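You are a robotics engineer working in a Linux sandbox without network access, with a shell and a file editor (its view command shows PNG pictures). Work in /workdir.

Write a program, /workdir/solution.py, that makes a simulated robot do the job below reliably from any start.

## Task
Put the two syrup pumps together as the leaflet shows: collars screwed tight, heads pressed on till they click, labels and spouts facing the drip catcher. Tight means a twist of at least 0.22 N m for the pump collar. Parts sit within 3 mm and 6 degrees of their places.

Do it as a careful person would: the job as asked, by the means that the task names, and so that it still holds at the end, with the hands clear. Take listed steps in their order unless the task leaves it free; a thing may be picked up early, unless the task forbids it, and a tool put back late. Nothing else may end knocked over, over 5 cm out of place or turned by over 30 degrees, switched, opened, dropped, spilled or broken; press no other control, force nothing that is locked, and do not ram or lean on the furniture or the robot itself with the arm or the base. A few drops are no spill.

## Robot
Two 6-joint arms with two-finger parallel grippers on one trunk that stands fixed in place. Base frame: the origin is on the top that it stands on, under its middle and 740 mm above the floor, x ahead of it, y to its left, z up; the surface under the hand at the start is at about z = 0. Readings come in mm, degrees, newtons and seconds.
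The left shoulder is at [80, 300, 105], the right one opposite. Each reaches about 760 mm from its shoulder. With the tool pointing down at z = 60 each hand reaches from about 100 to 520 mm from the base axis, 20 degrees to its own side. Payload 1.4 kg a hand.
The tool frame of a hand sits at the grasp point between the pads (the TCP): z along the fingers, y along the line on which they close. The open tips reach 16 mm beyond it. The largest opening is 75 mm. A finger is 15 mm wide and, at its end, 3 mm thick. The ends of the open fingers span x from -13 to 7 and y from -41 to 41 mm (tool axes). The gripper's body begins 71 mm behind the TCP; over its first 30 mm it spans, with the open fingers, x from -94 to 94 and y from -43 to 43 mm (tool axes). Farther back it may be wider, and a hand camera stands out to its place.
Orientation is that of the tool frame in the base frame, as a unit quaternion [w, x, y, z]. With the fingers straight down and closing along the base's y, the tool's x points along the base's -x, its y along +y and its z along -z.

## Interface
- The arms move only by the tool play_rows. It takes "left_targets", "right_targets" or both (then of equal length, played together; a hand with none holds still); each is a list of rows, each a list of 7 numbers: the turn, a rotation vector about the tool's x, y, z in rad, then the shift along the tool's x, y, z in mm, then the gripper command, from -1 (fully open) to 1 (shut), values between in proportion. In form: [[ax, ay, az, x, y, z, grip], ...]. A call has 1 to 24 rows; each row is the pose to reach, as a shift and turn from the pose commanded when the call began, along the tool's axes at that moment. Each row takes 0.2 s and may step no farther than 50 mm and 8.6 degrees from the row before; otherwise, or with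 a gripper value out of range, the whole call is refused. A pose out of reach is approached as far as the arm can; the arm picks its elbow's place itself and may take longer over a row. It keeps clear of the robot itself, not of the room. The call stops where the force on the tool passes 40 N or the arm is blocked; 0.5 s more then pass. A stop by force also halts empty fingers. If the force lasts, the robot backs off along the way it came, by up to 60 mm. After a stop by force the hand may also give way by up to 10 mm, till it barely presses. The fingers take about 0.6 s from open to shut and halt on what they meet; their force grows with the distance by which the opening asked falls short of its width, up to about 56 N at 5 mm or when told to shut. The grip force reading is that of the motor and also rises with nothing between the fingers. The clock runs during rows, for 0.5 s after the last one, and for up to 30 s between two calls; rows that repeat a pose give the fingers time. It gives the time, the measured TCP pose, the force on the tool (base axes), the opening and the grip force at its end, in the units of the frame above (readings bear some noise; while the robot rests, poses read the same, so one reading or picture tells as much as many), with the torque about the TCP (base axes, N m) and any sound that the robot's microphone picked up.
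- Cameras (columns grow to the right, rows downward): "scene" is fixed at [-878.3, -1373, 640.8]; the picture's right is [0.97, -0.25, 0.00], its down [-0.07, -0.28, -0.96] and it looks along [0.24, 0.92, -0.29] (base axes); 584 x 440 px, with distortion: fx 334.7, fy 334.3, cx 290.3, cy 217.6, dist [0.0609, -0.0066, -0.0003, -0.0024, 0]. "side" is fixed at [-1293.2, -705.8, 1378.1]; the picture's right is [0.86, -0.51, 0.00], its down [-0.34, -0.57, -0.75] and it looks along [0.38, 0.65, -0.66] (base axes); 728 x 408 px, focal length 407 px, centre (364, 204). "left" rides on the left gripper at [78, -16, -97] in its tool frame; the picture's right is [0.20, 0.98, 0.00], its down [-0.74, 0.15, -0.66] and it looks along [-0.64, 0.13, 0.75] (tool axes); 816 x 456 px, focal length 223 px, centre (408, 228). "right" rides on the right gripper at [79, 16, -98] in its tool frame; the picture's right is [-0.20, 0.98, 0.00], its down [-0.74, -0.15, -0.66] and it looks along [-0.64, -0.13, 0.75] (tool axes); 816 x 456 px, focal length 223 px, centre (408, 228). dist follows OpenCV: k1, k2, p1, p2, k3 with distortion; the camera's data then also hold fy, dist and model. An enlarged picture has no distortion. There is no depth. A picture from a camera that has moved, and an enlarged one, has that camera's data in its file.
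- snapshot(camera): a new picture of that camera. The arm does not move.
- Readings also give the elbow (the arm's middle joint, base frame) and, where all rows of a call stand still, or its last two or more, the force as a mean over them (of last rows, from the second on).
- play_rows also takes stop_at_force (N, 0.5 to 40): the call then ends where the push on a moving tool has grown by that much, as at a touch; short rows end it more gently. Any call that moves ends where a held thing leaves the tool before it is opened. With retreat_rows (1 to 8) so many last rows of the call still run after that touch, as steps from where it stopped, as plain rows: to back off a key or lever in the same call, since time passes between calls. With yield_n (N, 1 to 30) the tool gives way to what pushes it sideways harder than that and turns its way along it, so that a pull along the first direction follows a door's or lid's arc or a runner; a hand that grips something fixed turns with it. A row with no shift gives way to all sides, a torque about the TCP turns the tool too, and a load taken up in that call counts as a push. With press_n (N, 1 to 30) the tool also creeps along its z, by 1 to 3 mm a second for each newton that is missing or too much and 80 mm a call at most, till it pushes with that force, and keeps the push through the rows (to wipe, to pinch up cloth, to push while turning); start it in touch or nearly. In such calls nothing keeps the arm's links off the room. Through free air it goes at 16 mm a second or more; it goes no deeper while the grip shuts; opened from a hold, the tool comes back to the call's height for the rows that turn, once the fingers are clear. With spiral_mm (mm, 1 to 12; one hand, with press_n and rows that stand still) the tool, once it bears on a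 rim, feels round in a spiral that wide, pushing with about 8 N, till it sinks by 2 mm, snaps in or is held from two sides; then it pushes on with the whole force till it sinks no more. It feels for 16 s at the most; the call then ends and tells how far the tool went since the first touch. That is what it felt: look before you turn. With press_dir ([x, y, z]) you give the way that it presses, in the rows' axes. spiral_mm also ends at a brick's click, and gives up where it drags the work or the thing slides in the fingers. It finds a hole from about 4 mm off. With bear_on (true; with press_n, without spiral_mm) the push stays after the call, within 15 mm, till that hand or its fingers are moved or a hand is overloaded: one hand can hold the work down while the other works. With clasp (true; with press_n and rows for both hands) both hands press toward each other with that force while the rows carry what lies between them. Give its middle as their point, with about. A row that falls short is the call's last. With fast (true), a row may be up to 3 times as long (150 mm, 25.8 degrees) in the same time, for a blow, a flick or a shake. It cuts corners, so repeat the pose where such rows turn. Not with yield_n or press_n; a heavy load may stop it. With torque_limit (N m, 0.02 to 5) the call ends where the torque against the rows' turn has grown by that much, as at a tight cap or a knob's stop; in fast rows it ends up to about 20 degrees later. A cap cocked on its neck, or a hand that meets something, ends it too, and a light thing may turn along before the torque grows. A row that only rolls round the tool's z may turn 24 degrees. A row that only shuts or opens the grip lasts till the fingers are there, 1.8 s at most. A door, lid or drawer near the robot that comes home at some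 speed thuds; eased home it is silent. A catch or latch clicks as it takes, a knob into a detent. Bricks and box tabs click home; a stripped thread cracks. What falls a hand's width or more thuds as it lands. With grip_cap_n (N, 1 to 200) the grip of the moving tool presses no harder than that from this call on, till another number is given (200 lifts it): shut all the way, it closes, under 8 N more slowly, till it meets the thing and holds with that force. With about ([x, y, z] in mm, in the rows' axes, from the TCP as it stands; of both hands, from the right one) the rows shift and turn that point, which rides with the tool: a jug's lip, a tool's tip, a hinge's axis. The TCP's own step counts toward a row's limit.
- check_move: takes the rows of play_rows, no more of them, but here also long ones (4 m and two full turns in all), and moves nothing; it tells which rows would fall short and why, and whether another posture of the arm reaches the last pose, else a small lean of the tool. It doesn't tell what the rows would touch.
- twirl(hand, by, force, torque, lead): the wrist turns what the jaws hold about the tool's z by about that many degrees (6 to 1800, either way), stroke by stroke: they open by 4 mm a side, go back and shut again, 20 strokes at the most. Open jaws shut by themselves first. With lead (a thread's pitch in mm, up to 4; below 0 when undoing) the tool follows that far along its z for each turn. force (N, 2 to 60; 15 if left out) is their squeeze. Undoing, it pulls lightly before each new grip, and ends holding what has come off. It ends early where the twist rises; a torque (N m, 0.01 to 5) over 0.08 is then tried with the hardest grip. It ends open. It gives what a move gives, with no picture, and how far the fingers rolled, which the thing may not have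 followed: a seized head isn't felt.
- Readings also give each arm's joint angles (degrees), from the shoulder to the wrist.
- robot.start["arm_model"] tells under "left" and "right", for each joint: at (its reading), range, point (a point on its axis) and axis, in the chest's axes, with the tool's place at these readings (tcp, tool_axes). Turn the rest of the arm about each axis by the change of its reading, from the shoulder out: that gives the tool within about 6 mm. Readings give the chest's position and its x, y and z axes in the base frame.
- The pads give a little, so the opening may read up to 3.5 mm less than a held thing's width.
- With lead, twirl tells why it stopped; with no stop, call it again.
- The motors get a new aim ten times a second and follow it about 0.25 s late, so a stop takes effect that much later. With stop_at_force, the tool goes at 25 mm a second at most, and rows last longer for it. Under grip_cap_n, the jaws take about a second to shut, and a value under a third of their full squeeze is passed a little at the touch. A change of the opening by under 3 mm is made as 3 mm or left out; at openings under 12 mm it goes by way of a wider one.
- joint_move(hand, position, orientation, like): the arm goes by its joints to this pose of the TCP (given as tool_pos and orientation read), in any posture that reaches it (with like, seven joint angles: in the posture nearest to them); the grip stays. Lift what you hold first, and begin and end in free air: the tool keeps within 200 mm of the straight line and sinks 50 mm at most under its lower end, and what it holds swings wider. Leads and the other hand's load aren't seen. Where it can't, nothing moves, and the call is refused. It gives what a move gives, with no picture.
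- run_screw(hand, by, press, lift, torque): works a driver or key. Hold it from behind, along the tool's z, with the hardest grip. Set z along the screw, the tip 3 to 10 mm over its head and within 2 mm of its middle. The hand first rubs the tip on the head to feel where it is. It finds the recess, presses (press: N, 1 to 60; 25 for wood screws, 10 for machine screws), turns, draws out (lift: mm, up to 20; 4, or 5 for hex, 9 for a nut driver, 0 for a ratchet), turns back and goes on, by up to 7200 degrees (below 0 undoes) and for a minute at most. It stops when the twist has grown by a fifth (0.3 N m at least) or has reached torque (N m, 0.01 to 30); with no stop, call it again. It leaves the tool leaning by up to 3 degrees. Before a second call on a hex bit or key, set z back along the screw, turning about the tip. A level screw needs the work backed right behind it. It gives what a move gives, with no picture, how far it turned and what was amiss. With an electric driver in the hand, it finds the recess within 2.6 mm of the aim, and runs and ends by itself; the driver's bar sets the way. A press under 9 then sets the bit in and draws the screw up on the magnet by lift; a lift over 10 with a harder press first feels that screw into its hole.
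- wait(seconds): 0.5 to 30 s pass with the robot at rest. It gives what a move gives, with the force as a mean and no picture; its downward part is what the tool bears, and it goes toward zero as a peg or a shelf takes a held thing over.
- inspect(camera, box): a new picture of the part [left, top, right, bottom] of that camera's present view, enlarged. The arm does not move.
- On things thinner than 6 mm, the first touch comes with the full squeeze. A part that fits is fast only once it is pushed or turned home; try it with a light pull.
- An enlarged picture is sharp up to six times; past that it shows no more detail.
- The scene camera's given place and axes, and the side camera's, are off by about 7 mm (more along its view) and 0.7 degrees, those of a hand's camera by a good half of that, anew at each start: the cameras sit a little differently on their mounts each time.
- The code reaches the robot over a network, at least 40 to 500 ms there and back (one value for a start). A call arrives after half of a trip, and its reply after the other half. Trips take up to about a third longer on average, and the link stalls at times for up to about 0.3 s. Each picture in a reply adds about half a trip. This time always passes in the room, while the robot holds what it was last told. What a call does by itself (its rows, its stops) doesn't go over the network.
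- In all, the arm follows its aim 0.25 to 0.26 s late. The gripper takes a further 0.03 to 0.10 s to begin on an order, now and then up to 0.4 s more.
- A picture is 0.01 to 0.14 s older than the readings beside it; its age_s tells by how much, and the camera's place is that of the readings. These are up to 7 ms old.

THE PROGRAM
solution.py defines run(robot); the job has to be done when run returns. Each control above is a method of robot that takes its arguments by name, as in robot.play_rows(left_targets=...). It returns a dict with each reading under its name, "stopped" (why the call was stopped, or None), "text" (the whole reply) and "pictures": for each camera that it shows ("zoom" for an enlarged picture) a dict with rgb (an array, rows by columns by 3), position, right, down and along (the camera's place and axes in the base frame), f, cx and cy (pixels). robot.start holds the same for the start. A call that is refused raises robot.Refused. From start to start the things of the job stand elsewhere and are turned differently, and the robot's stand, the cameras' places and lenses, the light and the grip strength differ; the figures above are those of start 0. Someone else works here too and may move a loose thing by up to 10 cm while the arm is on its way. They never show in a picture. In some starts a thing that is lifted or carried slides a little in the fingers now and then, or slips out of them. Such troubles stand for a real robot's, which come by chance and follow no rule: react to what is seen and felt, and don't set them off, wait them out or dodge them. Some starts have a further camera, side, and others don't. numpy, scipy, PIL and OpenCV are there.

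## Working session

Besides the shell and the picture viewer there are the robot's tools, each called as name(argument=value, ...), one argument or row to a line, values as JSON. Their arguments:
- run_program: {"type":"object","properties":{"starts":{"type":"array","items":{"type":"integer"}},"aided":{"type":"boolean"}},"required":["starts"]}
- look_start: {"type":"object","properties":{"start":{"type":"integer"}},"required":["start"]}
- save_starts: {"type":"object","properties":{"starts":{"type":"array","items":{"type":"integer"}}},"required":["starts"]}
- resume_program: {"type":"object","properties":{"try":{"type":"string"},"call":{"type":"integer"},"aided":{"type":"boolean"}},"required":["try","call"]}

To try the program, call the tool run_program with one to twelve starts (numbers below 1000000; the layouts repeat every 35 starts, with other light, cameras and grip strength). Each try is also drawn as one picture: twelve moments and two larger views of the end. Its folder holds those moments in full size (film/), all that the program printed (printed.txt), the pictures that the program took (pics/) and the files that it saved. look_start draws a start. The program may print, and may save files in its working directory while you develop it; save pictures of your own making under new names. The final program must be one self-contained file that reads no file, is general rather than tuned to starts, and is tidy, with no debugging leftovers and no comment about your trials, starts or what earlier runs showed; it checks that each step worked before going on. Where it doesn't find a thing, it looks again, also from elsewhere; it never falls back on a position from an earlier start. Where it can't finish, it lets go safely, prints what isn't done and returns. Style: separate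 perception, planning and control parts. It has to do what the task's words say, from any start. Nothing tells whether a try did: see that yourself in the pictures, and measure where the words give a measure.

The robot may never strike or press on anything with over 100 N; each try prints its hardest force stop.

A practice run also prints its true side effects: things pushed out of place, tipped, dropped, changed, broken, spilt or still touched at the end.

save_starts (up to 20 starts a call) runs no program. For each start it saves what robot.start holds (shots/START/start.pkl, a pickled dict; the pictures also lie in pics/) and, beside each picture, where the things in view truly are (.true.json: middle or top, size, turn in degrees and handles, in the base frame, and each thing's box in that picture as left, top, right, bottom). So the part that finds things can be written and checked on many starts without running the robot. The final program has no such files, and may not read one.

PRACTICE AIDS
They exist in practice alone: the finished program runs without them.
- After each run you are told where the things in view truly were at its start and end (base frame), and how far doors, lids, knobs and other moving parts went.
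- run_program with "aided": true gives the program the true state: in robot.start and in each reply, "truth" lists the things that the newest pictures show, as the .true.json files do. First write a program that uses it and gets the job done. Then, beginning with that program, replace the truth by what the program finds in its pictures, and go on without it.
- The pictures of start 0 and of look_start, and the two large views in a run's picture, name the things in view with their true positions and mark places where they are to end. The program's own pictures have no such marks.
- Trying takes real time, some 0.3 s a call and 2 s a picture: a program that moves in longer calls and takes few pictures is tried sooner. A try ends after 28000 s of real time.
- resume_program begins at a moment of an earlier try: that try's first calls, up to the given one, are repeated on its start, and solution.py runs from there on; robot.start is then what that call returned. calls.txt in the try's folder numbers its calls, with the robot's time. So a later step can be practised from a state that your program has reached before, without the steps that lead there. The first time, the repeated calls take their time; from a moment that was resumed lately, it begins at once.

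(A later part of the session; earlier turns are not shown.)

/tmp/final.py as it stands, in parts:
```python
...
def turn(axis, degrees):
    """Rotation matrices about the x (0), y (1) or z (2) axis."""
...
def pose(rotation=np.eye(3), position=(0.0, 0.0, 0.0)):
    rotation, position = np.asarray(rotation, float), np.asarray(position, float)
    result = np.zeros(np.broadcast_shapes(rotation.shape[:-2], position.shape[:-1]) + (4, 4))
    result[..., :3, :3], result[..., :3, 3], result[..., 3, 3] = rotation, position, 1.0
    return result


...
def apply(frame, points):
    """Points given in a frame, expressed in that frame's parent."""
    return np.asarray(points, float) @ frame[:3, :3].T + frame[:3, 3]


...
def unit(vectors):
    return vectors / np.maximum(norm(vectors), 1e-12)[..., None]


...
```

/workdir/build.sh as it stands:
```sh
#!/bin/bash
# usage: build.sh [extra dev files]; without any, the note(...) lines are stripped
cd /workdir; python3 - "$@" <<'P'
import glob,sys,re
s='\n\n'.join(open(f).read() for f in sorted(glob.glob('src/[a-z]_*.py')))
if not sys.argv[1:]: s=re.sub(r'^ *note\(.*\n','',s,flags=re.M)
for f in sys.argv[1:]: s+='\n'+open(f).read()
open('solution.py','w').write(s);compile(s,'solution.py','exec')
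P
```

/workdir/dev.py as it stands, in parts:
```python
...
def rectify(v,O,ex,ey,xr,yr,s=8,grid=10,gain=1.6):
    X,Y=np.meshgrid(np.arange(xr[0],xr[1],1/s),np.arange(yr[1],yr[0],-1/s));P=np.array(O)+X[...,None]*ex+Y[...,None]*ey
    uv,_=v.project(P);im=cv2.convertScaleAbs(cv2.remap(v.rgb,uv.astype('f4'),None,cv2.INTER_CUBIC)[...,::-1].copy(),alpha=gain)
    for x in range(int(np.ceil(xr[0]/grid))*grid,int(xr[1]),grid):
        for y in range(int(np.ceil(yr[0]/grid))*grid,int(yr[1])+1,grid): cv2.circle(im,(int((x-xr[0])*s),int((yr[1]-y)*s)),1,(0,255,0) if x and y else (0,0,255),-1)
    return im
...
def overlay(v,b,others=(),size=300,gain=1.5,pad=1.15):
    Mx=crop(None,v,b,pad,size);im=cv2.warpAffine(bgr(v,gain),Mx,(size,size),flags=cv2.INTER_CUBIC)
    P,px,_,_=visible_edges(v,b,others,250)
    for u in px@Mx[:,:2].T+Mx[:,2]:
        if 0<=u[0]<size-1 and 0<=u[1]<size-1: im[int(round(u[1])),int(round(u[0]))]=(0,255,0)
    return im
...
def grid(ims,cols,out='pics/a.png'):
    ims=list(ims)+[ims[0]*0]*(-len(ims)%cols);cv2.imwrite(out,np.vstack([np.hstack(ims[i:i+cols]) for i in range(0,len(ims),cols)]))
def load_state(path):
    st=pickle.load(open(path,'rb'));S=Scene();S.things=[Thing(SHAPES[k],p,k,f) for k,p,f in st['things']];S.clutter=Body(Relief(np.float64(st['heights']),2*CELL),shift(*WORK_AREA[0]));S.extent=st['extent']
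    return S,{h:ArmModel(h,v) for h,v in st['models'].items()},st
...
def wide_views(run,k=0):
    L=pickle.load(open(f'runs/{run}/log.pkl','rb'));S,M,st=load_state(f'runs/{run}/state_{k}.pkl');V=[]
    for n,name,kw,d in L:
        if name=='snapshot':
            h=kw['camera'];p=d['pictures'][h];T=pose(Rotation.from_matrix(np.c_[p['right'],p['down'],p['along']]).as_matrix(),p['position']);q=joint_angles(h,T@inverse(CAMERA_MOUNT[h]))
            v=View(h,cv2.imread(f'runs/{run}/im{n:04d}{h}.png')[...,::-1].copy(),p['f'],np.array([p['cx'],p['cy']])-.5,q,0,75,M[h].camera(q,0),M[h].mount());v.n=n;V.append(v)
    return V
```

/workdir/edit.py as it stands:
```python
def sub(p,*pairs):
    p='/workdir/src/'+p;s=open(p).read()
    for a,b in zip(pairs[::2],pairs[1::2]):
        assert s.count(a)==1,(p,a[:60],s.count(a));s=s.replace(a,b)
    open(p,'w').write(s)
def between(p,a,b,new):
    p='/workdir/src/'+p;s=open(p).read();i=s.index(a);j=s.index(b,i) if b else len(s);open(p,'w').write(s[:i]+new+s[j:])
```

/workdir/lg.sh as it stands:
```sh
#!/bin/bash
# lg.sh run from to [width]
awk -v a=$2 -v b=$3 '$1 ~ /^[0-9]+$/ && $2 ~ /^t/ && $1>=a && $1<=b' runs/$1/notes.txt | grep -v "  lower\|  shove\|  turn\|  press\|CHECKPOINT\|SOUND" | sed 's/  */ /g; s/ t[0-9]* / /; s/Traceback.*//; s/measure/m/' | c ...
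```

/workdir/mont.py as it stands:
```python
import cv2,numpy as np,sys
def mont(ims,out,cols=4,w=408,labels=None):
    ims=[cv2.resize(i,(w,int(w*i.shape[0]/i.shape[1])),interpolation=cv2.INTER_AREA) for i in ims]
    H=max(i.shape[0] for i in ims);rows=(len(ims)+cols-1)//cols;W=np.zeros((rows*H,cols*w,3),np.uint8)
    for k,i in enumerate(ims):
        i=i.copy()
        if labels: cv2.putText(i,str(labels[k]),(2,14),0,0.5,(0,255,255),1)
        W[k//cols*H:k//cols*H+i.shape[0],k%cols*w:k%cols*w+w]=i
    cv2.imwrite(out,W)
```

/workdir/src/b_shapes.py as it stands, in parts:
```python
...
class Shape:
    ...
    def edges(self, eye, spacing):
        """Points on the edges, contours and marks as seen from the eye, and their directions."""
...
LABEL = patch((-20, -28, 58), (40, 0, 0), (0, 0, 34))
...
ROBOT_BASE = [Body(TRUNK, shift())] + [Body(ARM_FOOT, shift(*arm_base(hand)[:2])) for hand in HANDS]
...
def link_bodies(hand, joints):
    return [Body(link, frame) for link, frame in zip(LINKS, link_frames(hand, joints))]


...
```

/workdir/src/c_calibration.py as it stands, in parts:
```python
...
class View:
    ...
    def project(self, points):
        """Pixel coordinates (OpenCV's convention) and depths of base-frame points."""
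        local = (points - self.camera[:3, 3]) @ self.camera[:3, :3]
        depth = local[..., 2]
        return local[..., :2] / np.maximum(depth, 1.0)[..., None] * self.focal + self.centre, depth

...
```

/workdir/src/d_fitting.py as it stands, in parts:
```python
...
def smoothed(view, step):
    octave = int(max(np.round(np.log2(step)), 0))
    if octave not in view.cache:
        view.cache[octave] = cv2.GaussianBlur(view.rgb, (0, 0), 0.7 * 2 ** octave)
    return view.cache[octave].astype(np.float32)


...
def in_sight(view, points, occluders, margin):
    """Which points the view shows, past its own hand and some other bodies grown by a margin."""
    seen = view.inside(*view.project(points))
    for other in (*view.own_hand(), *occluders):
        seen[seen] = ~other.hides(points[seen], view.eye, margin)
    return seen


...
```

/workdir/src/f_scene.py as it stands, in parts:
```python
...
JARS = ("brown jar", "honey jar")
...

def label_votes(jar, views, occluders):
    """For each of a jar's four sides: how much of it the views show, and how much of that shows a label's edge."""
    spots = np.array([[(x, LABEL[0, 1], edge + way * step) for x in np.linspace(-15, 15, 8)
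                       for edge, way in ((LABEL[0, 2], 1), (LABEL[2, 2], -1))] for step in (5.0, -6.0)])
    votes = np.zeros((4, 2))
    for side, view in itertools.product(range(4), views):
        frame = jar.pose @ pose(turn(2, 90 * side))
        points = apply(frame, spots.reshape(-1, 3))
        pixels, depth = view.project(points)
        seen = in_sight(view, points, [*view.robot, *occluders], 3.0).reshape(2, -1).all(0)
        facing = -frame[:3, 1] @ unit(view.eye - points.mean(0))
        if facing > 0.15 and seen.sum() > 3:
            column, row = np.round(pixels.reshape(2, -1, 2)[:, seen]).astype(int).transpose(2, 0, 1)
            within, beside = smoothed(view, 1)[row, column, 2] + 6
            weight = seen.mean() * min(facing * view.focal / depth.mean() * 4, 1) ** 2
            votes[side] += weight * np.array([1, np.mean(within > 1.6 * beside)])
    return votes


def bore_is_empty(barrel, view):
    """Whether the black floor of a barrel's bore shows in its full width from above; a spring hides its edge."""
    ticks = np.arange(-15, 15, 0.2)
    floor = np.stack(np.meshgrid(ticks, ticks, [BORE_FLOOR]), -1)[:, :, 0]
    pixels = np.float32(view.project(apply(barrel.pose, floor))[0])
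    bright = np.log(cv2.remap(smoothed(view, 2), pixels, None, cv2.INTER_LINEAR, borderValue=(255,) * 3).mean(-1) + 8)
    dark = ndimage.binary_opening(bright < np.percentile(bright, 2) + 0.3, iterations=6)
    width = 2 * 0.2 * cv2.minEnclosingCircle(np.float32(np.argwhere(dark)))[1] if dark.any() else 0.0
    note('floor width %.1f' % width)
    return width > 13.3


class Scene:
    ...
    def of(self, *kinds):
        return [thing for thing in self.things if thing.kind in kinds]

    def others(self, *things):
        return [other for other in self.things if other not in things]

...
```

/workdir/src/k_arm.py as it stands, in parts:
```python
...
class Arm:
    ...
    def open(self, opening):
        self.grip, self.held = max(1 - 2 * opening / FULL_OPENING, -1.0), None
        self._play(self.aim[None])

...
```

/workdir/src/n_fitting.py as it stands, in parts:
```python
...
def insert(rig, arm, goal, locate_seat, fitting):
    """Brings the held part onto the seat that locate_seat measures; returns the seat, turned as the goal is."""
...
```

View /workdir/pics/a.png

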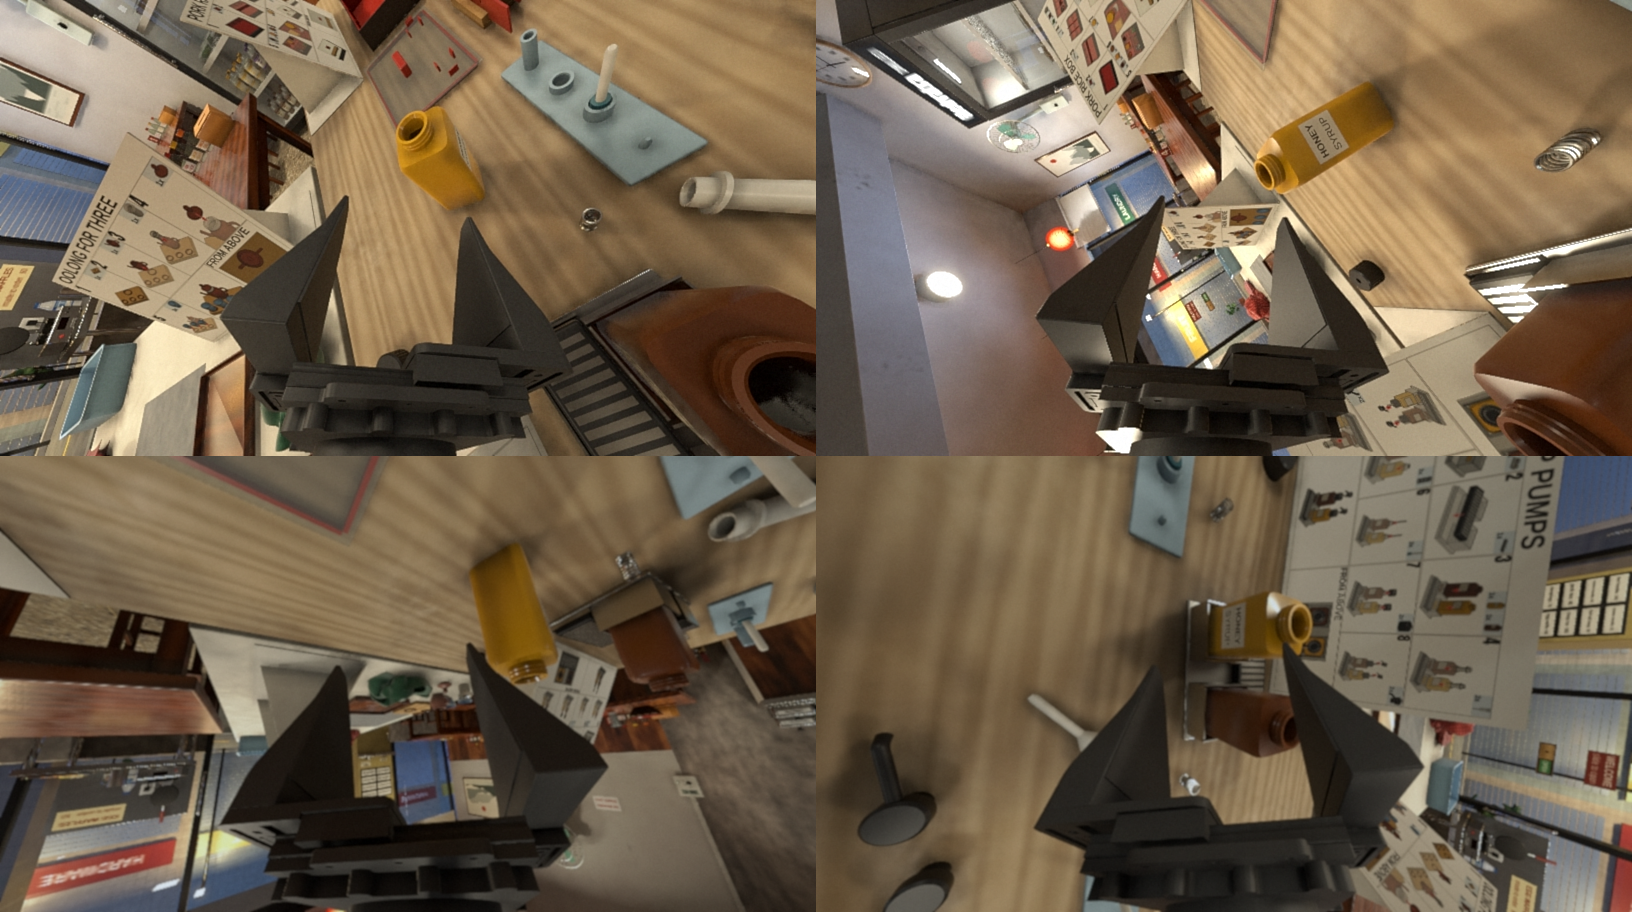

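```bash
cd /workdir && grep "found honey" runs/042_start23/notes.txt; ./lg.sh 042_start23 176 200 110 | head; cat > lb1.py <<'E'
exec(open('dev.py').read())
def note(*a,**k): pass
run='042_start23';V=[v for v in wide_views(run,2) if v.n in (170,172,176)];S,M,st=load_state(f'runs/{run}/state_2.pkl');j=S.of('honey jar')[0]
ims=[overlay(v,j,size=300) for v in V]
v=V[1];fr=j.pose@pose(turn(2,180));im=rectify(v,apply(fr,(0,-28,0)),fr[:3,0],fr[:3,2],(-50,50),(25,125),3,10,1.0);grid(ims+[im[:300,:300]],4)
for z in (52,63,87,98):
    px=np.round(v.project(apply(fr,[(x,-28,z) for x in(-10,0,10)]))[0]).astype(int);print(z,smoothed(v,1)[px[:,1],px[:,0]].tolist())
E
export OMP_NUM_THREADS=1; python3 lb1.py
```

```text
40 t82 found honey jar s1.35 lean 0 at [ 456.7 -248.    73.8]
176 label honey jar [0. 1. 1. 1.] [0. 0. 0. 0.]
176 move honey jar left tilt 70 final True
181 #26 m honey jar s0.66 n120 d[-0.3 0.2 -1.2 3. 2.3 3.9] at [ 459.8 -245.5 3.9]
184 #27 m honey jar s0.79 n93 d[-0.1 -0.1 0.3 -0.4 -0.8 -0.7] at [ 459.5 -246.4 3.2]
191 gripped 31.7 of 32.2 miss 1.6
193 #28 held honey jar s0.69 n103 d[-1.1 0. -0.7 -0.6 0.6 0.8] at [ 456.7 -242.1 18.3]
195 #29 held honey jar s0.72 n104 d[-0.2 0.3 0. -0.1 -0. 0. ] at [365.1 60.7 60.7]
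196 #30 m stand s0.00 n0 d[0. 0. 0. 0. 0. 0.] at [408.2 18.1 4. ]
196 #31 m stand s0.00 n0 d[0. 0. 0. 0. 0. 0.] at [408.2 18.1 4. ]
198 #32 m stand s0.00 n0 d[0. 0. 0. 0. 0. 0.] at [408.2 18.1 4. ]
52 [[128.0, 84.0, 17.0], [125.0, 83.0, 16.0], [126.0, 83.0, 15.0]]
63 [[128.0, 84.0, 14.0], [126.0, 83.0, 16.0], [130.0, 86.0, 19.0]]
87 [[119.0, 103.0, 78.0], [139.0, 122.0, 95.0], [144.0, 125.0, 98.0]]
98 [[148.0, 128.0, 99.0], [147.0, 125.0, 95.0], [150.0, 130.0, 101.0]]
```

View /workdir/pics/a.png

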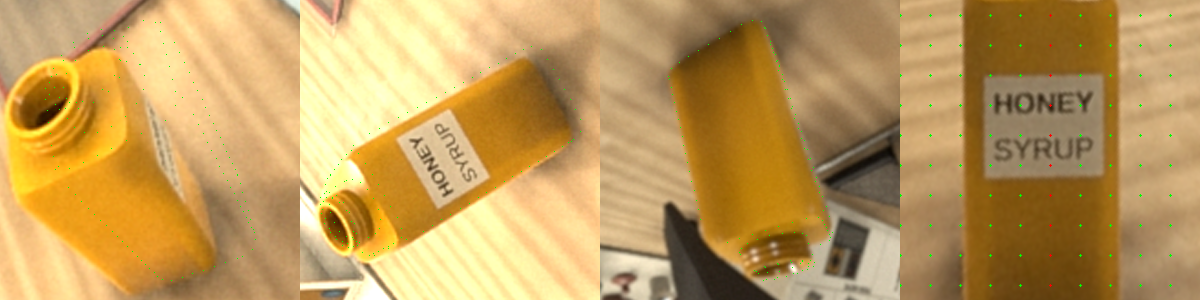

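```bash
cd /workdir && python3 - <<'E'
import sys; sys.path.insert(0,'/workdir')
from edit import *
between('f_scene.py','def label_votes','def bore_is_empty','''def label_votes(jar, views, occluders):
    """For each of a jar's four sides: how much of it the views show, and how much of that shows a label's edges.

    These are looked for a little higher and lower too, since a camera's place is never known exactly.
    """
    spots = np.array([[[(x, LABEL[0, 1], edge + way * step + rise) for x in np.linspace(-15, 15, 8)
                        for edge, way in ((LABEL[0, 2], 1), (LABEL[2, 2], -1))]
                       for rise in (0, -5, 5, -10, 10)] for step in (5.0, -6.0)])
    votes = np.zeros((4, 2))
    for side, view in itertools.product(range(4), views):
        frame = jar.pose @ pose(turn(2, 90 * side))
        points = apply(frame, spots)
        pixels, depth = view.project(points)
        seen = in_sight(view, points[:, 0].reshape(-1, 3), [*view.robot, *occluders], 3.0).reshape(2, -1).all(0)
        facing = -frame[:3, 1] @ unit(view.eye - points.mean((0, 1, 2)))
        if facing > 0.15 and seen.sum() > 3:
            within, beside = ndimage.map_coordinates(smoothed(view, 1)[..., 2], pixels[:, :, seen].T[::-1], order=1).T + 6
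            weight = seen.mean() * min(facing * view.focal / depth.mean() * 4, 1) ** 2
            votes[side] += weight * np.array([1, np.mean(within > 1.6 * beside, 1).max()])
    return votes


''')
E
cat > lb2.py <<'E'
exec(open('dev.py').read())
def note(*a,**k): pass
new=label_votes;s=open('old/src_040/f_scene.py').read();exec(s[s.index('def label_votes'):s.index('def bore_is_empty')]);old=label_votes
runs=sorted({r.split('_start')[1]:r for r in sorted(os.path.basename(os.path.dirname(p)) for p in glob.glob('runs/0[2-4]*/state_3.pkl')) if r[:3]>='026' and r[:3]!='040' and os.path.exists(f'runs/{r}/state_0.pkl')}.values());R=[]
for run in runs:
    V=wide_views(run,0)
    for v in V: v.robot=ROBOT_BASE+link_bodies(v.hand,v.joints)
    for k,kinds in((0,JARS),(2,JARS[:1]),(3,JARS[1:])):
        S,M,st=load_state(f'runs/{run}/state_{k}.pkl')
        for j,known in zip(S.things,st['labels']):
            if j.kind in kinds and known:
                for v in V:
                    if st['n']-(8 if k else 99)<v.n<=st['n']:
                        a,b=old(j,[v],S.others(j)),new(j,[v],S.others(j))
                        R+=[(k>0,side==0,a[side,0],a[side,1]/a[side,0],b[side,1]/b[side,0]) for side in range(4) if a[side,0]>0.3]
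R=np.array(R)
for close in(0,1):
  for lab in(1,0):
    m=(R[:,0]==close)&(R[:,1]==lab);print('close' if close else 'survey','label' if lab else 'blank',m.sum(),'old',np.histogram(R[m,3],[0,.15,.3,.45,.6,.75,1.01])[0],'new',np.histogram(R[m,4],[0,.15,.3,.45,.6,.75,1.01])[0])
E
export OMP_NUM_THREADS=1; python3 lb2.py
```

```text
survey label 146 old [  6   0   5  10   7 118] new [  0   0   0   7   3 136]
survey blank 565 old [564   1   0   0   0   0] new [546   9   5   5   0   0]
close label 92 old [ 0  0  0  2  0 90] new [ 0  0  0  0  0 92]
close blank 10 old [10  0  0  0  0  0] new [7 1 1 1 0 0]
```

```bash
cd /workdir && export OMP_NUM_THREADS=1; ./build.sh devlog.py && timeout 500 python3 mock.py 008_start0 | tail -3; cat > sm.sh <<'E'
#!/bin/bash
# sm.sh runid : short event summary
for d in runs/$1_start*; do echo "== ${d##*start}: $(grep -h "SETBACK\|missing \['\|thud\| push [a-z]\|blocked\|phantom" $d/notes.txt | grep '^[0-9]' | sed 's/Traceback.*//; s/[~^].*//; s/ t[0-9]* / /; s/SETBACK //; s/  */ /g' | cut -c1-60 | tr '\n' ';')"; done
E
chmod +x sm.sh; ./sm.sh 042
```

```text
Both pumps are assembled.
008_start0 sim 1409 s, 553 calls, cpu 60 s
== 182: 
== 183: 
== 184: 
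== 20: 
== 21: 178 the honey jar slipped out of the fingers;
== 22: 
== 23: 265 the label of the honey jar doesn't face the catcher;589 the plunger isn't where it was;1218 the head isn't where it was;
== 24: 643 the collar isn't where it was;
```

run_program(
  starts=[185,186,187,188,189,190,191,192,193,194,58,56],
)

```text
start 185: the program ran to its end; ended at 1767 s after 1218 calls; force stops 0; side effects: none; picture: runs/043_start185/film.png
truly, at the start (base frame, mm): syrup stand middle [368.0, 78.0, 24.0], turned -87.0 degrees; drip catcher middle [134.0, 101.0, 9.0], turned 34.0 degrees; brown sugar jar middle [459.0, 264.0, 67.0], turned -101.0 degrees; pump barrel middle [340.0, 317.0, 15.0], turned -82.0 degrees; honey jar middle [397.0, -90.0, 67.0], turned 12.0 degrees; pump barrel middle [452.0, -223.0, 11.0], turned -28.0 degrees; pump spring middle [459.0, -95.0, 15.0], turned -30.0 degrees; pump collar middle [341.0, 461.0, 16.0], turned -162.0 degrees; pump head middle [122.0, 404.0, 14.0], turned 162.0 degrees; pump collar middle [588.0, -116.0, 16.0], turned 105.0 degrees; pump head middle [136.0, -58.0, 14.0], turned -131.0 degrees; parts drainer middle [282.0, 307.0, 24.0], turned -88.0 degrees; rice box cover middle [413.0, -450.0, 18.0], turned -90.0 degrees; parts drainer middle [281.0, -187.0, 24.0], turned -91.0 degrees; leaflet middle [606.0, 300.0, 133.0], turned -91.0 degrees; long divider middle [281.0, -450.0, 24.0], turned -90.0 degrees
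truly, at the end (base frame, mm): syrup stand middle [368.0, 78.0, 24.0], turned -87.0 degrees; drip catcher middle [338.0, 78.0, 17.0], turned 93.0 degrees; brown sugar jar middle [395.0, 126.0, 75.0], turned -88.0 degrees; pump barrel middle [395.0, 126.0, 90.0], turned -5.0 degrees; honey jar middle [401.0, 34.0, 75.0], turned -88.0 degrees; pump barrel middle [400.0, 34.0, 90.0], turned 50.0 degrees; pump spring middle [395.0, 127.0, 107.0], turned -60.0 degrees; pump plunger middle [400.0, 35.0, 159.0], turned -40.0 degrees; pump collar middle [401.0, 34.0, 146.0], turned -63.0 degrees; pump head middle [377.0, 34.0, 198.0], turned -87.0 degrees; pump collar middle [395.0, 126.0, 146.0], turned 9.0 degrees; pump head middle [373.0, 124.0, 198.0], turned -86.0 degrees; short divider middle [209.0, -450.0, 24.0], turned -90.0 degrees; short divider middle [245.0, -450.0, 24.0], turned -90.0 degrees; long divider middle [281.0, -450.0, 24.0], turned -90.0 degrees
Both pumps are assembled.

start 186: the program ran to its end; ended at 1764 s after 1156 calls; force stops 0; side effects: none; picture: runs/043_start186/film.png
truly, at the start (base frame, mm): syrup stand middle [369.0, 181.0, 24.0], turned 11.0 degrees; drip catcher middle [155.0, 141.0, 9.0], turned 2.0 degrees; brown sugar jar middle [139.0, 435.0, 67.0], turned 150.0 degrees; pump barrel middle [449.0, 542.0, 11.0], turned -145.0 degrees; pump spring middle [295.0, 302.0, 15.0], turned -90.0 degrees; pump plunger middle [310.0, 443.0, 46.0], turned -91.0 degrees; honey jar middle [529.0, -146.0, 67.0], turned 69.0 degrees; pump barrel middle [572.0, -5.0, 11.0], turned -106.0 degrees; pump spring middle [431.0, -138.0, 15.0], turned -73.0 degrees; pump plunger middle [298.0, -39.0, 46.0],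 turned -98.0 degrees; pump collar middle [390.0, 521.0, 16.0], turned 106.0 degrees; pump head middle [190.0, 256.0, 14.0], turned 66.0 degrees; pump collar middle [144.0, -42.0, 16.0], turned 95.0 degrees; pump head middle [145.0, 57.0, 14.0], turned 172.0 degrees; rice box cover middle [413.0, -350.0, 18.0], turned -90.0 degrees; long divider middle [281.0, -350.0, 24.0], turned -90.0 degrees
truly, at the end (base frame, mm): syrup stand middle [369.0, 181.0, 24.0], turned 11.0 degrees; drip catcher middle [375.0, 151.0, 17.0], turned 11.0 degrees; brown sugar jar middle [318.0, 202.0, 75.0], turned 10.0 degrees; pump barrel middle [408.0, 220.0, 90.0], turned 69.0 degrees; pump spring middle [317.0, 201.0, 107.0], turned -24.0 degrees; pump plunger middle [408.0, 220.0, 159.0], turned -148.0 degrees; honey jar middle [408.0, 220.0, 75.0], turned 10.0 degrees; pump barrel middle [318.0, 202.0, 90.0], turned 126.0 degrees; pump spring middle [407.0, 220.0, 107.0], turned 39.0 degrees; pump plunger middle [319.0, 201.0, 159.0], turned -19.0 degrees; pump collar middle [408.0, 220.0, 146.0], turned -147.0 degrees; pump head middle [323.0, 179.0, 198.0], turned 12.0 degrees; pump collar middle [318.0, 202.0, 146.0], turned -45.0 degrees; pump head middle [412.0, 198.0, 198.0], turned 12.0 degrees
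Both pumps are assembled.

start 187: the program ran to its end; ended at 1843 s after 1240 calls; force stops 0; side effects: none; picture: runs/043_start187/film.png
truly, at the start (base frame, mm): syrup stand middle [370.0, 101.0, 24.0], turned -91.0 degrees; drip catcher middle [182.0, 93.0, 9.0], turned -17.0 degrees; brown sugar jar middle [322.0, 332.0, 67.0], turned -142.0 degrees; pump barrel middle [368.0, 484.0, 11.0], turned 75.0 degrees; honey jar middle [113.0, -51.0, 67.0], turned -162.0 degrees; pump barrel middle [439.0, -143.0, 11.0], turned 5.0 degrees; pump plunger middle [242.0, -60.0, 46.0], turned -91.0 degrees; pump collar middle [364.0, 407.0, 16.0], turned -94.0 degrees; pump head middle [378.0, 230.0, 14.0], turned 81.0 degrees; pump collar middle [550.0, -269.0, 16.0], turned 48.0 degrees; pump head middle [117.0, -163.0, 14.0], turned 117.0 degrees; leaflet middle [551.0, 237.0, 133.0], turned -90.0 degrees; rice box cover middle [363.0, -450.0, 18.0], turned -90.0 degrees; parts drainer middle [213.0, 299.0, 24.0], turned -92.0 degrees; long divider middle [231.0, -450.0, 24.0], turned -90.0 degrees; short divider middle [195.0, -450.0, 24.0], turned -90.0 degrees
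truly, at the end (base frame, mm): syrup stand middle [370.0, 101.0, 24.0], turned -91.0 degrees; drip catcher middle [340.0, 103.0, 17.0], turned -91.0 degrees; brown sugar jar middle [401.0, 147.0, 75.0], turned -92.0 degrees; pump barrel middle [400.0, 55.0, 90.0], turned 53.0 degrees; honey jar middle [399.0, 55.0, 75.0], turned -93.0 degrees; pump plunger middle [400.0, 55.0, 159.0], turned -43.0 degrees; pump collar middle [401.0, 147.0, 146.0], turned 56.0 degrees; pump head middle [378.0, 147.0, 198.0], turned -90.0 degrees; pump collar middle [399.0, 55.0, 146.0], turned -76.0 degrees; pump head middle [378.0, 55.0, 198.0], turned -91.0 degrees; long divider middle [231.0, -450.0, 24.0], turned -90.0 degrees; short divider middle [195.0, -450.0, 24.0], turned -90.0 degrees; short divider middle [159.0, -450.0, 24.0], turned -90.0 degrees
Setback: the head isn't where it was.
Both pumps are assembled.

start 188: the program ran to its end; ended at 1888 s after 1241 calls; force stops 0; side effects: none; picture: runs/043_start188/film.png
truly, at the start (base frame, mm): syrup stand middle [416.0, 0.0, 24.0], turned -90.0 degrees; drip catcher middle [250.0, 5.0, 9.0], turned -105.0 degrees; brown sugar jar middle [417.0, 343.0, 67.0], turned -171.0 degrees; pump barrel middle [350.0, 195.0, 15.0], turned -133.0 degrees; pump spring middle [351.0, 116.0, 15.0], turned 133.0 degrees; pump plunger middle [295.0, 202.0, 46.0], turned -90.0 degrees; honey jar middle [468.0, -199.0, 67.0], turned -9.0 degrees; pump barrel middle [517.0, -339.0, 17.0], turned 22.0 degrees; pump spring middle [374.0, -159.0, 15.0], turned 102.0 degrees; pump plunger middle [258.0, -247.0, 46.0], turned -79.0 degrees; pump collar middle [73.0, 139.0, 16.0], turned 172.0 degrees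; pump head middle [190.0, 163.0, 14.0], turned -104.0 degrees; pump collar middle [387.0, -300.0, 16.0], turned 109.0 degrees; pump head middle [267.0, -385.0, 22.0], turned 61.0 degrees; parts drainer middle [295.0, 230.0, 24.0], turned -90.0 degrees; parts drainer middle [263.0, -275.0, 24.0], turned -79.0 degrees
truly, at the end (base frame, mm): syrup stand middle [416.0, 0.0, 24.0], turned -90.0 degrees; drip catcher middle [385.0, 1.0, 17.0], turned -90.0 degrees; brown sugar jar middle [446.0, 46.0, 75.0], turned -91.0 degrees; pump barrel middle [446.0, 46.0, 90.0], turned -28.0 degrees; pump spring middle [447.0, 46.0, 107.0], turned 77.0 degrees; pump plunger middle [445.0, 46.0, 159.0], turned -78.0 degrees; honey jar middle [446.0, -46.0, 75.0], turned -91.0 degrees; pump barrel middle [447.0, -46.0, 90.0], turned 88.0 degrees; pump plunger middle [447.0, -47.0, 159.0], turned -20.0 degrees; pump collar middle [446.0, -46.0, 146.0], turned -168.0 degrees; pump head middle [423.0, 46.0, 198.0], turned -90.0 degrees; pump collar middle [446.0, 46.0, 146.0], turned 11.0 degrees; pump head middle [424.0, -47.0, 198.0], turned -90.0 degrees; short divider middle [209.0, -550.0, 24.0], turned -90.0 degrees; short divider middle [245.0, -550.0, 24.0], turned -90.0 degrees; long divider middle [281.0, -550.0, 24.0], turned -90.0 degrees
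Setback: the catcher isn't where it was.
Both pumps are assembled.

start 189: the program ran to its end; ended at 1749 s after 1198 calls; force stops 0; side effects: none; picture: runs/043_start189/film.png
truly, at the start (base frame, mm): syrup stand middle [403.0, 154.0, 24.0], turned -98.0 degrees; drip catcher middle [266.0, 165.0, 9.0], turned -87.0 degrees; brown sugar jar middle [172.0, 374.0, 67.0], turned 78.0 degrees; pump barrel middle [260.0, 446.0, 20.0], turned -135.0 degrees; pump spring middle [411.0, 345.0, 15.0], turned 71.0 degrees; pump plunger middle [295.0, 352.0, 46.0], turned -90.0 degrees; honey jar middle [426.0, -82.0, 67.0], turned -37.0 degrees; pump barrel middle [585.0, -134.0, 11.0], turned -153.0 degrees; pump spring middle [463.0, -13.0, 15.0], turned -94.0 degrees; pump collar middle [428.0, 420.0, 16.0], turned -16.0 degrees; pump head middle [174.0, 81.0, 14.0], turned 1.0 degrees; pump head middle [179.0, -10.0, 14.0], turned -12.0 degrees; rice box cover middle [413.0, -400.0, 18.0], turned -90.0 degrees; parts drainer middle [295.0, 380.0, 24.0], turned -90.0 degrees; long divider middle [281.0, -400.0, 24.0], turned -90.0 degrees; leaflet middle [600.0, 290.0, 133.0], turned -91.0 degrees
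truly, at the end (base frame, mm): syrup stand middle [403.0, 154.0, 24.0], turned -98.0 degrees; drip catcher middle [373.0, 159.0, 17.0], turned 81.0 degrees; brown sugar jar middle [440.0, 195.0, 75.0], turned -100.0 degrees; pump barrel middle [440.0, 195.0, 90.0], turned 98.0 degrees; pump spring middle [439.0, 195.0, 107.0], turned 126.0 degrees; pump plunger middle [440.0, 195.0, 159.0], turned -80.0 degrees; honey jar middle [426.0, 104.0, 75.0], turned -99.0 degrees; pump barrel middle [426.0, 104.0, 90.0], turned -171.0 degrees; pump spring middle [426.0, 103.0, 107.0], turned -144.0 degrees; pump plunger middle [426.0, 104.0, 159.0], turned -1.0 degrees; pump collar middle [440.0, 195.0, 146.0], turned 175.0 degrees; pump head middle [418.0, 198.0, 198.0], turned -98.0 degrees; pump collar middle [426.0, 104.0, 146.0], turned 22.0 degrees; pump head middle [404.0, 107.0, 198.0], turned -98.0 degrees; short divider middle [245.0, -400.0, 24.0], turned -90.0 degrees; short divider middle [209.0, -400.0, 24.0], turned -90.0 degrees
Both pumps are assembled.

start 190: the program ran to its end; ended at 1834 s after 1227 calls; force stops 0; side effects: none; picture: runs/043_start190/film.png
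truly, at the start (base frame, mm): syrup stand middle [411.0, 4.0, 24.0], turned -92.0 degrees; drip catcher middle [146.0, -89.0, 9.0], turned 71.0 degrees; brown sugar jar middle [395.0, 384.0, 67.0], turned -173.0 degrees; pump barrel middle [393.0, 222.0, 11.0], turned -107.0 degrees; pump spring middle [412.0, 130.0, 15.0], turned -178.0 degrees; pump plunger middle [216.0, 179.0, 46.0], turned -117.0 degrees; honey jar middle [578.0, -128.0, 67.0], turned -111.0 degrees; pump barrel middle [305.0, -122.0, 11.0], turned -90.0 degrees; pump spring middle [466.0, -185.0, 15.0], turned -135.0 degrees; pump plunger middle [270.0, -260.0, 46.0], turned -88.0 degrees; pump collar middle [442.0, 300.0, 16.0], turned 97.0 degrees; pump head middle [263.0, -7.0, 14.0], turned 147.0 degrees; pump collar middle [450.0, -320.0, 16.0], turned 180.0 degrees; pump head middle [416.0, -166.0, 14.0], turned -176.0 degrees; parts drainer middle [271.0, -288.0, 24.0], turned -88.0 degrees; parts drainer middle [229.0, 204.0, 24.0], turned -117.0 degrees
truly, at the end (base frame, mm): syrup stand middle [411.0, 4.0, 24.0], turned -92.0 degrees; drip catcher middle [380.0, 6.0, 17.0], turned 88.0 degrees; brown sugar jar middle [443.0, 49.0, 75.0], turned -93.0 degrees; pump barrel middle [443.0, 49.0, 90.0], turned 11.0 degrees; pump spring middle [444.0, 49.0, 107.0], turned -151.0 degrees; pump plunger middle [443.0, 49.0, 159.0], turned -173.0 degrees; honey jar middle [440.0, -43.0, 75.0], turned -93.0 degrees; pump barrel middle [439.0, -43.0, 90.0], turned 51.0 degrees; pump spring middle [440.0, -42.0, 107.0], turned -138.0 degrees; pump plunger middle [439.0, -43.0, 159.0], turned -102.0 degrees; pump collar middle [443.0, 49.0, 146.0], turned -31.0 degrees; pump head middle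 [421.0, 50.0, 198.0], turned -92.0 degrees; pump collar middle [440.0, -43.0, 146.0], turned 70.0 degrees; pump head middle [417.0, -42.0, 198.0], turned -92.0 degrees; short divider middle [209.0, -550.0, 24.0], turned -90.0 degrees; short divider middle [245.0, -550.0, 24.0], turned -90.0 degrees
Setback: the honey jar isn't where it was.
Both pumps are assembled.

start 191: the program ran to its end; ended at 1941 s after 1239 calls; force stops 0; side effects: none; picture: runs/043_start191/film.png
truly, at the start (base frame, mm): syrup stand middle [416.0, 307.0, 24.0], turned -93.0 degrees; drip catcher middle [235.0, 249.0, 9.0], turned -24.0 degrees; brown sugar jar middle [140.0, 433.0, 67.0], turned 132.0 degrees; pump barrel middle [112.0, 567.0, 11.0], turned 111.0 degrees; pump plunger middle [295.0, 502.0, 46.0], turned -90.0 degrees; honey jar middle [602.0, 160.0, 67.0], turned 144.0 degrees; pump barrel middle [509.0, -11.0, 11.0], turned 135.0 degrees; pump plunger middle [269.0, 70.0, 46.0], turned -77.0 degrees; pump collar middle [425.0, 520.0, 16.0], turned 17.0 degrees; pump head middle [434.0, 622.0, 14.0], turned 173.0 degrees; pump collar middle [395.0, 139.0, 16.0], turned 169.0 degrees; pump head middle [133.0, 127.0, 14.0], turned -63.0 degrees; rice box cover middle [413.0, -250.0, 18.0], turned -90.0 degrees; long divider middle [281.0, -250.0, 24.0], turned -90.0 degrees; parts drainer middle [295.0, 530.0, 24.0], turned -90.0 degrees; short divider middle [245.0, -250.0, 24.0], turned -90.0 degrees
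truly, at the end (base frame, mm): syrup stand middle [416.0, 307.0, 24.0], turned -93.0 degrees; drip catcher middle [384.0, 309.0, 17.0], turned 87.0 degrees; brown sugar jar middle [448.0, 351.0, 75.0], turned -94.0 degrees; pump barrel middle [444.0, 260.0, 90.0], turned 48.0 degrees; pump spring middle [447.0, 352.0, 107.0], turned -97.0 degrees; pump plunger middle [448.0, 351.0, 159.0], turned -132.0 degrees; honey jar middle [444.0, 259.0, 75.0], turned -94.0 degrees; pump barrel middle [448.0, 351.0, 90.0], turned 127.0 degrees; pump plunger middle [444.0, 260.0, 159.0], turned -86.0 degrees; pump collar middle [448.0, 351.0, 146.0], turned 155.0 degrees; pump head middle [426.0, 352.0, 198.0], turned -93.0 degrees; pump collar middle [444.0, 259.0, 146.0], turned -89.0 degrees; pump head middle [422.0, 261.0, 198.0], turned -93.0 degrees
Setback: the catcher slipped out of the fingers.
Both pumps are assembled.

start 192: the program ran to its end; ended at 2105 s after 1237 calls; force stops 0; side effects: none; picture: runs/043_start192/film.png
truly, at the start (base frame, mm): syrup stand middle [400.0, 190.0, 24.0], turned 90.0 degrees; drip catcher middle [198.0, 171.0, 9.0], turned 15.0 degrees; brown sugar jar middle [419.0, 338.0, 67.0], turned -117.0 degrees; pump barrel middle [372.0, 427.0, 11.0], turned -98.0 degrees; pump spring middle [463.0, 486.0, 15.0], turned -22.0 degrees; pump plunger middle [207.0, 347.0, 46.0], turned -65.0 degrees; honey jar middle [151.0, -116.0, 67.0], turned -22.0 degrees; pump barrel middle [148.0, -6.0, 11.0], turned -134.0 degrees; pump spring middle [443.0, -150.0, 15.0], turned -23.0 degrees; pump collar middle [316.0, 352.0, 16.0], turned -53.0 degrees; pump head middle [320.0, 517.0, 14.0], turned 88.0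 degrees; pump collar middle [603.0, 28.0, 16.0], turned 110.0 degrees; pump head middle [520.0, -66.0, 14.0], turned 175.0 degrees; rice box cover middle [413.0, -350.0, 18.0], turned -90.0 degrees; long divider middle [281.0, -350.0, 24.0], turned -90.0 degrees; short divider middle [245.0, -350.0, 24.0], turned -90.0 degrees
truly, at the end (base frame, mm): syrup stand middle [423.0, 189.0, 24.0], turned 92.0 degrees; drip catcher middle [453.0, 189.0, 17.0], turned 92.0 degrees; brown sugar jar middle [394.0, 142.0, 75.0], turned 92.0 degrees; pump barrel middle [394.0, 142.0, 90.0], turned 133.0 degrees; honey jar middle [392.0, 234.0, 75.0], turned 90.0 degrees; pump barrel middle [392.0, 234.0, 90.0], turned 127.0 degrees; pump spring middle [393.0, 143.0, 107.0], turned -78.0 degrees; pump plunger middle [394.0, 141.0, 159.0], turned 0.0 degrees; pump collar middle [394.0, 142.0, 146.0], turned 119.0 degrees; pump head middle [415.0, 235.0, 198.0], turned 93.0 degrees; pump collar middle [392.0, 234.0, 146.0], turned -57.0 degrees; pump head middle [417.0, 142.0, 198.0], turned 91.0 degrees; short divider middle [245.0, -350.0, 24.0], turned -90.0 degrees; short divider middle [209.0, -350.0, 24.0], turned -90.0 degrees; long divider middle [281.0, -350.0, 24.0], turned -90.0 degrees
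Setback: the stand isn't where it was.
Both pumps are assembled.

start 193: the program ran to its end; ended at 1549 s after 1176 calls; force stops 0; side effects: none; picture: runs/043_start193/film.png
truly, at the start (base frame, mm): syrup stand middle [391.0, 107.0, 24.0], turned -97.0 degrees; drip catcher middle [218.0, 70.0, 9.0], turned 40.0 degrees; brown sugar jar middle [576.0, -17.0, 67.0], turned -158.0 degrees; pump barrel middle [418.0, 402.0, 11.0], turned 36.0 degrees; pump spring middle [281.0, 500.0, 15.0], turned -117.0 degrees; pump plunger middle [295.0, 302.0, 46.0], turned -90.0 degrees; honey jar middle [402.0, -63.0, 67.0], turned -69.0 degrees; pump barrel middle [175.0, -369.0, 19.0], turned -175.0 degrees; pump spring middle [557.0, -80.0, 15.0], turned 121.0 degrees; pump collar middle [190.0, 243.0, 16.0], turned -62.0 degrees; pump head middle [167.0, 350.0, 14.0], turned 4.0 degrees; pump collar middle [316.0, -148.0, 16.0], turned -140.0 degrees; pump head middle [292.0, -237.0, 14.0], turned 43.0 degrees; parts drainer middle [295.0, 330.0, 24.0], turned -90.0 degrees; rice box cover middle [413.0, -450.0, 18.0], turned -90.0 degrees; leaflet middle [592.0, 266.0, 133.0], turned -89.0 degrees
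truly, at the end (base frame, mm): syrup stand middle [391.0, 107.0, 24.0], turned -97.0 degrees; drip catcher middle [361.0, 111.0, 17.0], turned 83.0 degrees; brown sugar jar middle [427.0, 149.0, 75.0], turned -99.0 degrees; pump barrel middle [427.0, 148.0, 90.0], turned 78.0 degrees; pump plunger middle [426.0, 148.0, 159.0], turned -86.0 degrees; honey jar middle [415.0, 57.0, 75.0], turned -99.0 degrees; pump barrel middle [415.0, 58.0, 90.0], turned 104.0 degrees; pump spring middle [427.0, 148.0, 107.0], turned 93.0 degrees; pump plunger middle [415.0, 58.0, 159.0], turned -23.0 degrees; pump collar middle [427.0, 149.0, 146.0], turned 38.0 degrees; pump head middle [404.0, 151.0, 198.0], turned -98.0 degrees; pump collar middle [415.0, 57.0, 146.0], turned 37.0 degrees; pump head middle [393.0, 61.0, 198.0], turned -98.0 degrees; long divider middle [237.0, -475.0, 24.0], turned -81.0 degrees; divider stand middle [202.0, -481.0, 9.0], turned -81.0 degrees
Both pumps are assembled.

start 194: the program ran to its end; ended at 1646 s after 1200 calls; force stops 0; side effects: none; picture: runs/043_start194/film.png
truly, at the start (base frame, mm): syrup stand middle [405.0, 106.0, 24.0], turned -94.0 degrees; drip catcher middle [107.0, 68.0, 9.0], turned 102.0 degrees; brown sugar jar middle [205.0, 378.0, 67.0], turned -157.0 degrees; pump barrel middle [286.0, 498.0, 11.0], turned 142.0 degrees; pump spring middle [404.0, 280.0, 15.0], turned -121.0 degrees; pump plunger middle [295.0, 302.0, 46.0], turned -90.0 degrees; honey jar middle [377.0, -77.0, 67.0], turned 2.0 degrees; pump barrel middle [590.0, -56.0, 11.0], turned 179.0 degrees; pump spring middle [357.0, -221.0, 15.0], turned 111.0 degrees; pump plunger middle [248.0, -70.0, 46.0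], turned -89.0 degrees; pump collar middle [448.0, 423.0, 16.0], turned -47.0 degrees; pump head middle [192.0, 187.0, 14.0], turned 25.0 degrees; pump collar middle [275.0, 59.0, 16.0], turned 48.0 degrees; pump head middle [288.0, 147.0, 14.0], turned 171.0 degrees; parts drainer middle [295.0, 330.0, 24.0], turned -90.0 degrees; rice box cover middle [413.0, -450.0, 18.0], turned -90.0 degrees
truly, at the end (base frame, mm): syrup stand middle [405.0, 106.0, 24.0], turned -94.0 degrees; drip catcher middle [373.0, 108.0, 17.0], turned 86.0 degrees; brown sugar jar middle [438.0, 150.0, 75.0], turned -95.0 degrees; pump barrel middle [432.0, 58.0, 90.0], turned 50.0 degrees; pump spring middle [437.0, 151.0, 107.0], turned -93.0 degrees; pump plunger middle [437.0, 150.0, 159.0], turned -80.0 degrees; honey jar middle [432.0, 58.0, 75.0], turned -95.0 degrees; pump barrel middle [438.0, 150.0, 90.0], turned 145.0 degrees; pump plunger middle [432.0, 58.0, 159.0], turned -66.0 degrees; pump collar middle [432.0, 58.0, 146.0], turned 53.0 degrees; pump head middle [410.0, 59.0, 198.0], turned -93.0 degrees; pump collar middle [438.0, 150.0, 146.0], turned -175.0 degrees; pump head middle [415.0, 151.0, 198.0], turned -93.0 degrees; short divider middle [209.0, -450.0, 24.0], turned -90.0 degrees; short divider middle [245.0, -450.0, 24.0], turned -90.0 degrees; long divider middle [281.0, -450.0, 24.0], turned -90.0 degrees
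Both pumps are assembled.

start 58: the program ran to its end; ended at 1933 s after 1219 calls; force stops 0; side effects: none; picture: runs/043_start58/film.png
truly, at the start (base frame, mm): syrup stand middle [414.0, -4.0, 24.0], turned 96.0 degrees; drip catcher middle [155.0, 51.0, 9.0], turned 161.0 degrees; brown sugar jar middle [449.0, 241.0, 67.0], turned 16.0 degrees; pump barrel middle [195.0, 252.0, 11.0], turned 24.0 degrees; pump spring middle [365.0, 194.0, 15.0], turned -139.0 degrees; pump plunger middle [295.0, 202.0, 46.0], turned -90.0 degrees; honey jar middle [452.0, -269.0, 67.0], turned -107.0 degrees; pump barrel middle [256.0, -94.0, 11.0], turned 51.0 degrees; pump spring middle [369.0, -152.0, 15.0], turned 19.0 degrees; pump plunger middle [295.0, -247.0, 46.0], turned -89.0 degrees; pump collar middle [451.0, 320.0, 16.0], turned 74.0 degrees; pump head middle [143.0, -113.0, 14.0], turned -166.0 degrees; pump collar middle [629.0, -98.0, 16.0], turned 155.0 degrees; pump head middle [158.0, -213.0, 14.0], turned -10.0 degrees; parts drainer middle [296.0, -275.0, 24.0], turned -89.0 degrees; parts drainer middle [295.0, 230.0, 24.0], turned -90.0 degrees
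truly, at the end (base frame, mm): syrup stand middle [414.0, -4.0, 24.0], turned 96.0 degrees; drip catcher middle [444.0, 1.0, 17.0], turned 96.0 degrees; brown sugar jar middle [389.0, -53.0, 75.0], turned 95.0 degrees; pump barrel middle [380.0, 38.0, 90.0], turned 89.0 degrees; pump spring middle [381.0, 38.0, 107.0], turned 89.0 degrees; pump plunger middle [380.0, 38.0, 159.0], turned -84.0 degrees; honey jar middle [379.0, 39.0, 75.0], turned 95.0 degrees; pump barrel middle [389.0, -53.0, 90.0], turned 122.0 degrees; pump plunger middle [389.0, -53.0, 159.0], turned -88.0 degrees; pump collar middle [379.0, 39.0, 146.0], turned 136.0 degrees; pump head middle [411.0, -50.0, 199.0], turned 97.0 degrees; pump collar middle [389.0, -53.0, 146.0], turned -38.0 degrees; pump head middle [402.0, 41.0, 198.0], turned 96.0 degrees; short divider middle [209.0, -550.0, 24.0], turned -90.0 degrees; short divider middle [245.0, -550.0, 24.0], turned -90.0 degrees
Both pumps are assembled.

start 56: the program ran to its end; ended at 1630 s after 1125 calls; force stops 0; side effects: none; picture: runs/043_start56/film.png
truly, at the start (base frame, mm): syrup stand middle [412.0, -20.0, 24.0], turned -87.0 degrees; drip catcher middle [187.0, 17.0, 9.0], turned 157.0 degrees; brown sugar jar middle [208.0, 360.0, 67.0], turned 41.0 degrees; pump barrel middle [172.0, 176.0, 11.0], turned 34.0 degrees; pump spring middle [466.0, 288.0, 15.0], turned -107.0 degrees; honey jar middle [597.0, -116.0, 67.0], turned -101.0 degrees; pump barrel middle [561.0, -295.0, 11.0], turned 158.0 degrees; pump plunger middle [295.0, -242.0, 46.0], turned -90.0 degrees; pump collar middle [387.0, 296.0, 16.0], turned 142.0 degrees; pump head middle [360.0, 216.0, 14.0], turned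 126.0 degrees; pump collar middle [443.0, -282.0, 16.0], turned -52.0 degrees; pump head middle [426.0, -190.0, 14.0], turned 30.0 degrees; parts drainer middle [295.0, -270.0, 24.0], turned -90.0 degrees; parts drainer middle [295.0, 230.0, 24.0], turned -90.0 degrees; leaflet middle [614.0, 192.0, 133.0], turned -90.0 degrees; rice box cover middle [413.0, -550.0, 18.0], turned -90.0 degrees
truly, at the end (base frame, mm): syrup stand middle [412.0, -20.0, 24.0], turned -87.0 degrees; drip catcher middle [381.0, -21.0, 17.0], turned 93.0 degrees; brown sugar jar middle [439.0, 28.0, 75.0], turned -89.0 degrees; pump barrel middle [439.0, 28.0, 90.0], turned 34.0 degrees; honey jar middle [444.0, -64.0, 75.0], turned -89.0 degrees; pump barrel middle [445.0, -64.0, 90.0], turned 121.0 degrees; pump plunger middle [444.0, -64.0, 159.0], turned -154.0 degrees; pump collar middle [439.0, 28.0, 146.0], turned -119.0 degrees; pump head middle [417.0, 26.0, 198.0], turned -87.0 degrees; pump collar middle [444.0, -64.0, 146.0], turned -162.0 degrees; pump head middle [422.0, -65.0, 199.0], turned -87.0 degrees; short divider middle [209.0, -550.0, 24.0], turned -90.0 degrees; short divider middle [245.0, -550.0, 24.0], turned -90.0 degrees; long divider middle [281.0, -550.0, 24.0], turned -90.0 degrees
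Setback: the catcher lies otherwise than planned for.
Both pumps are assembled.
```

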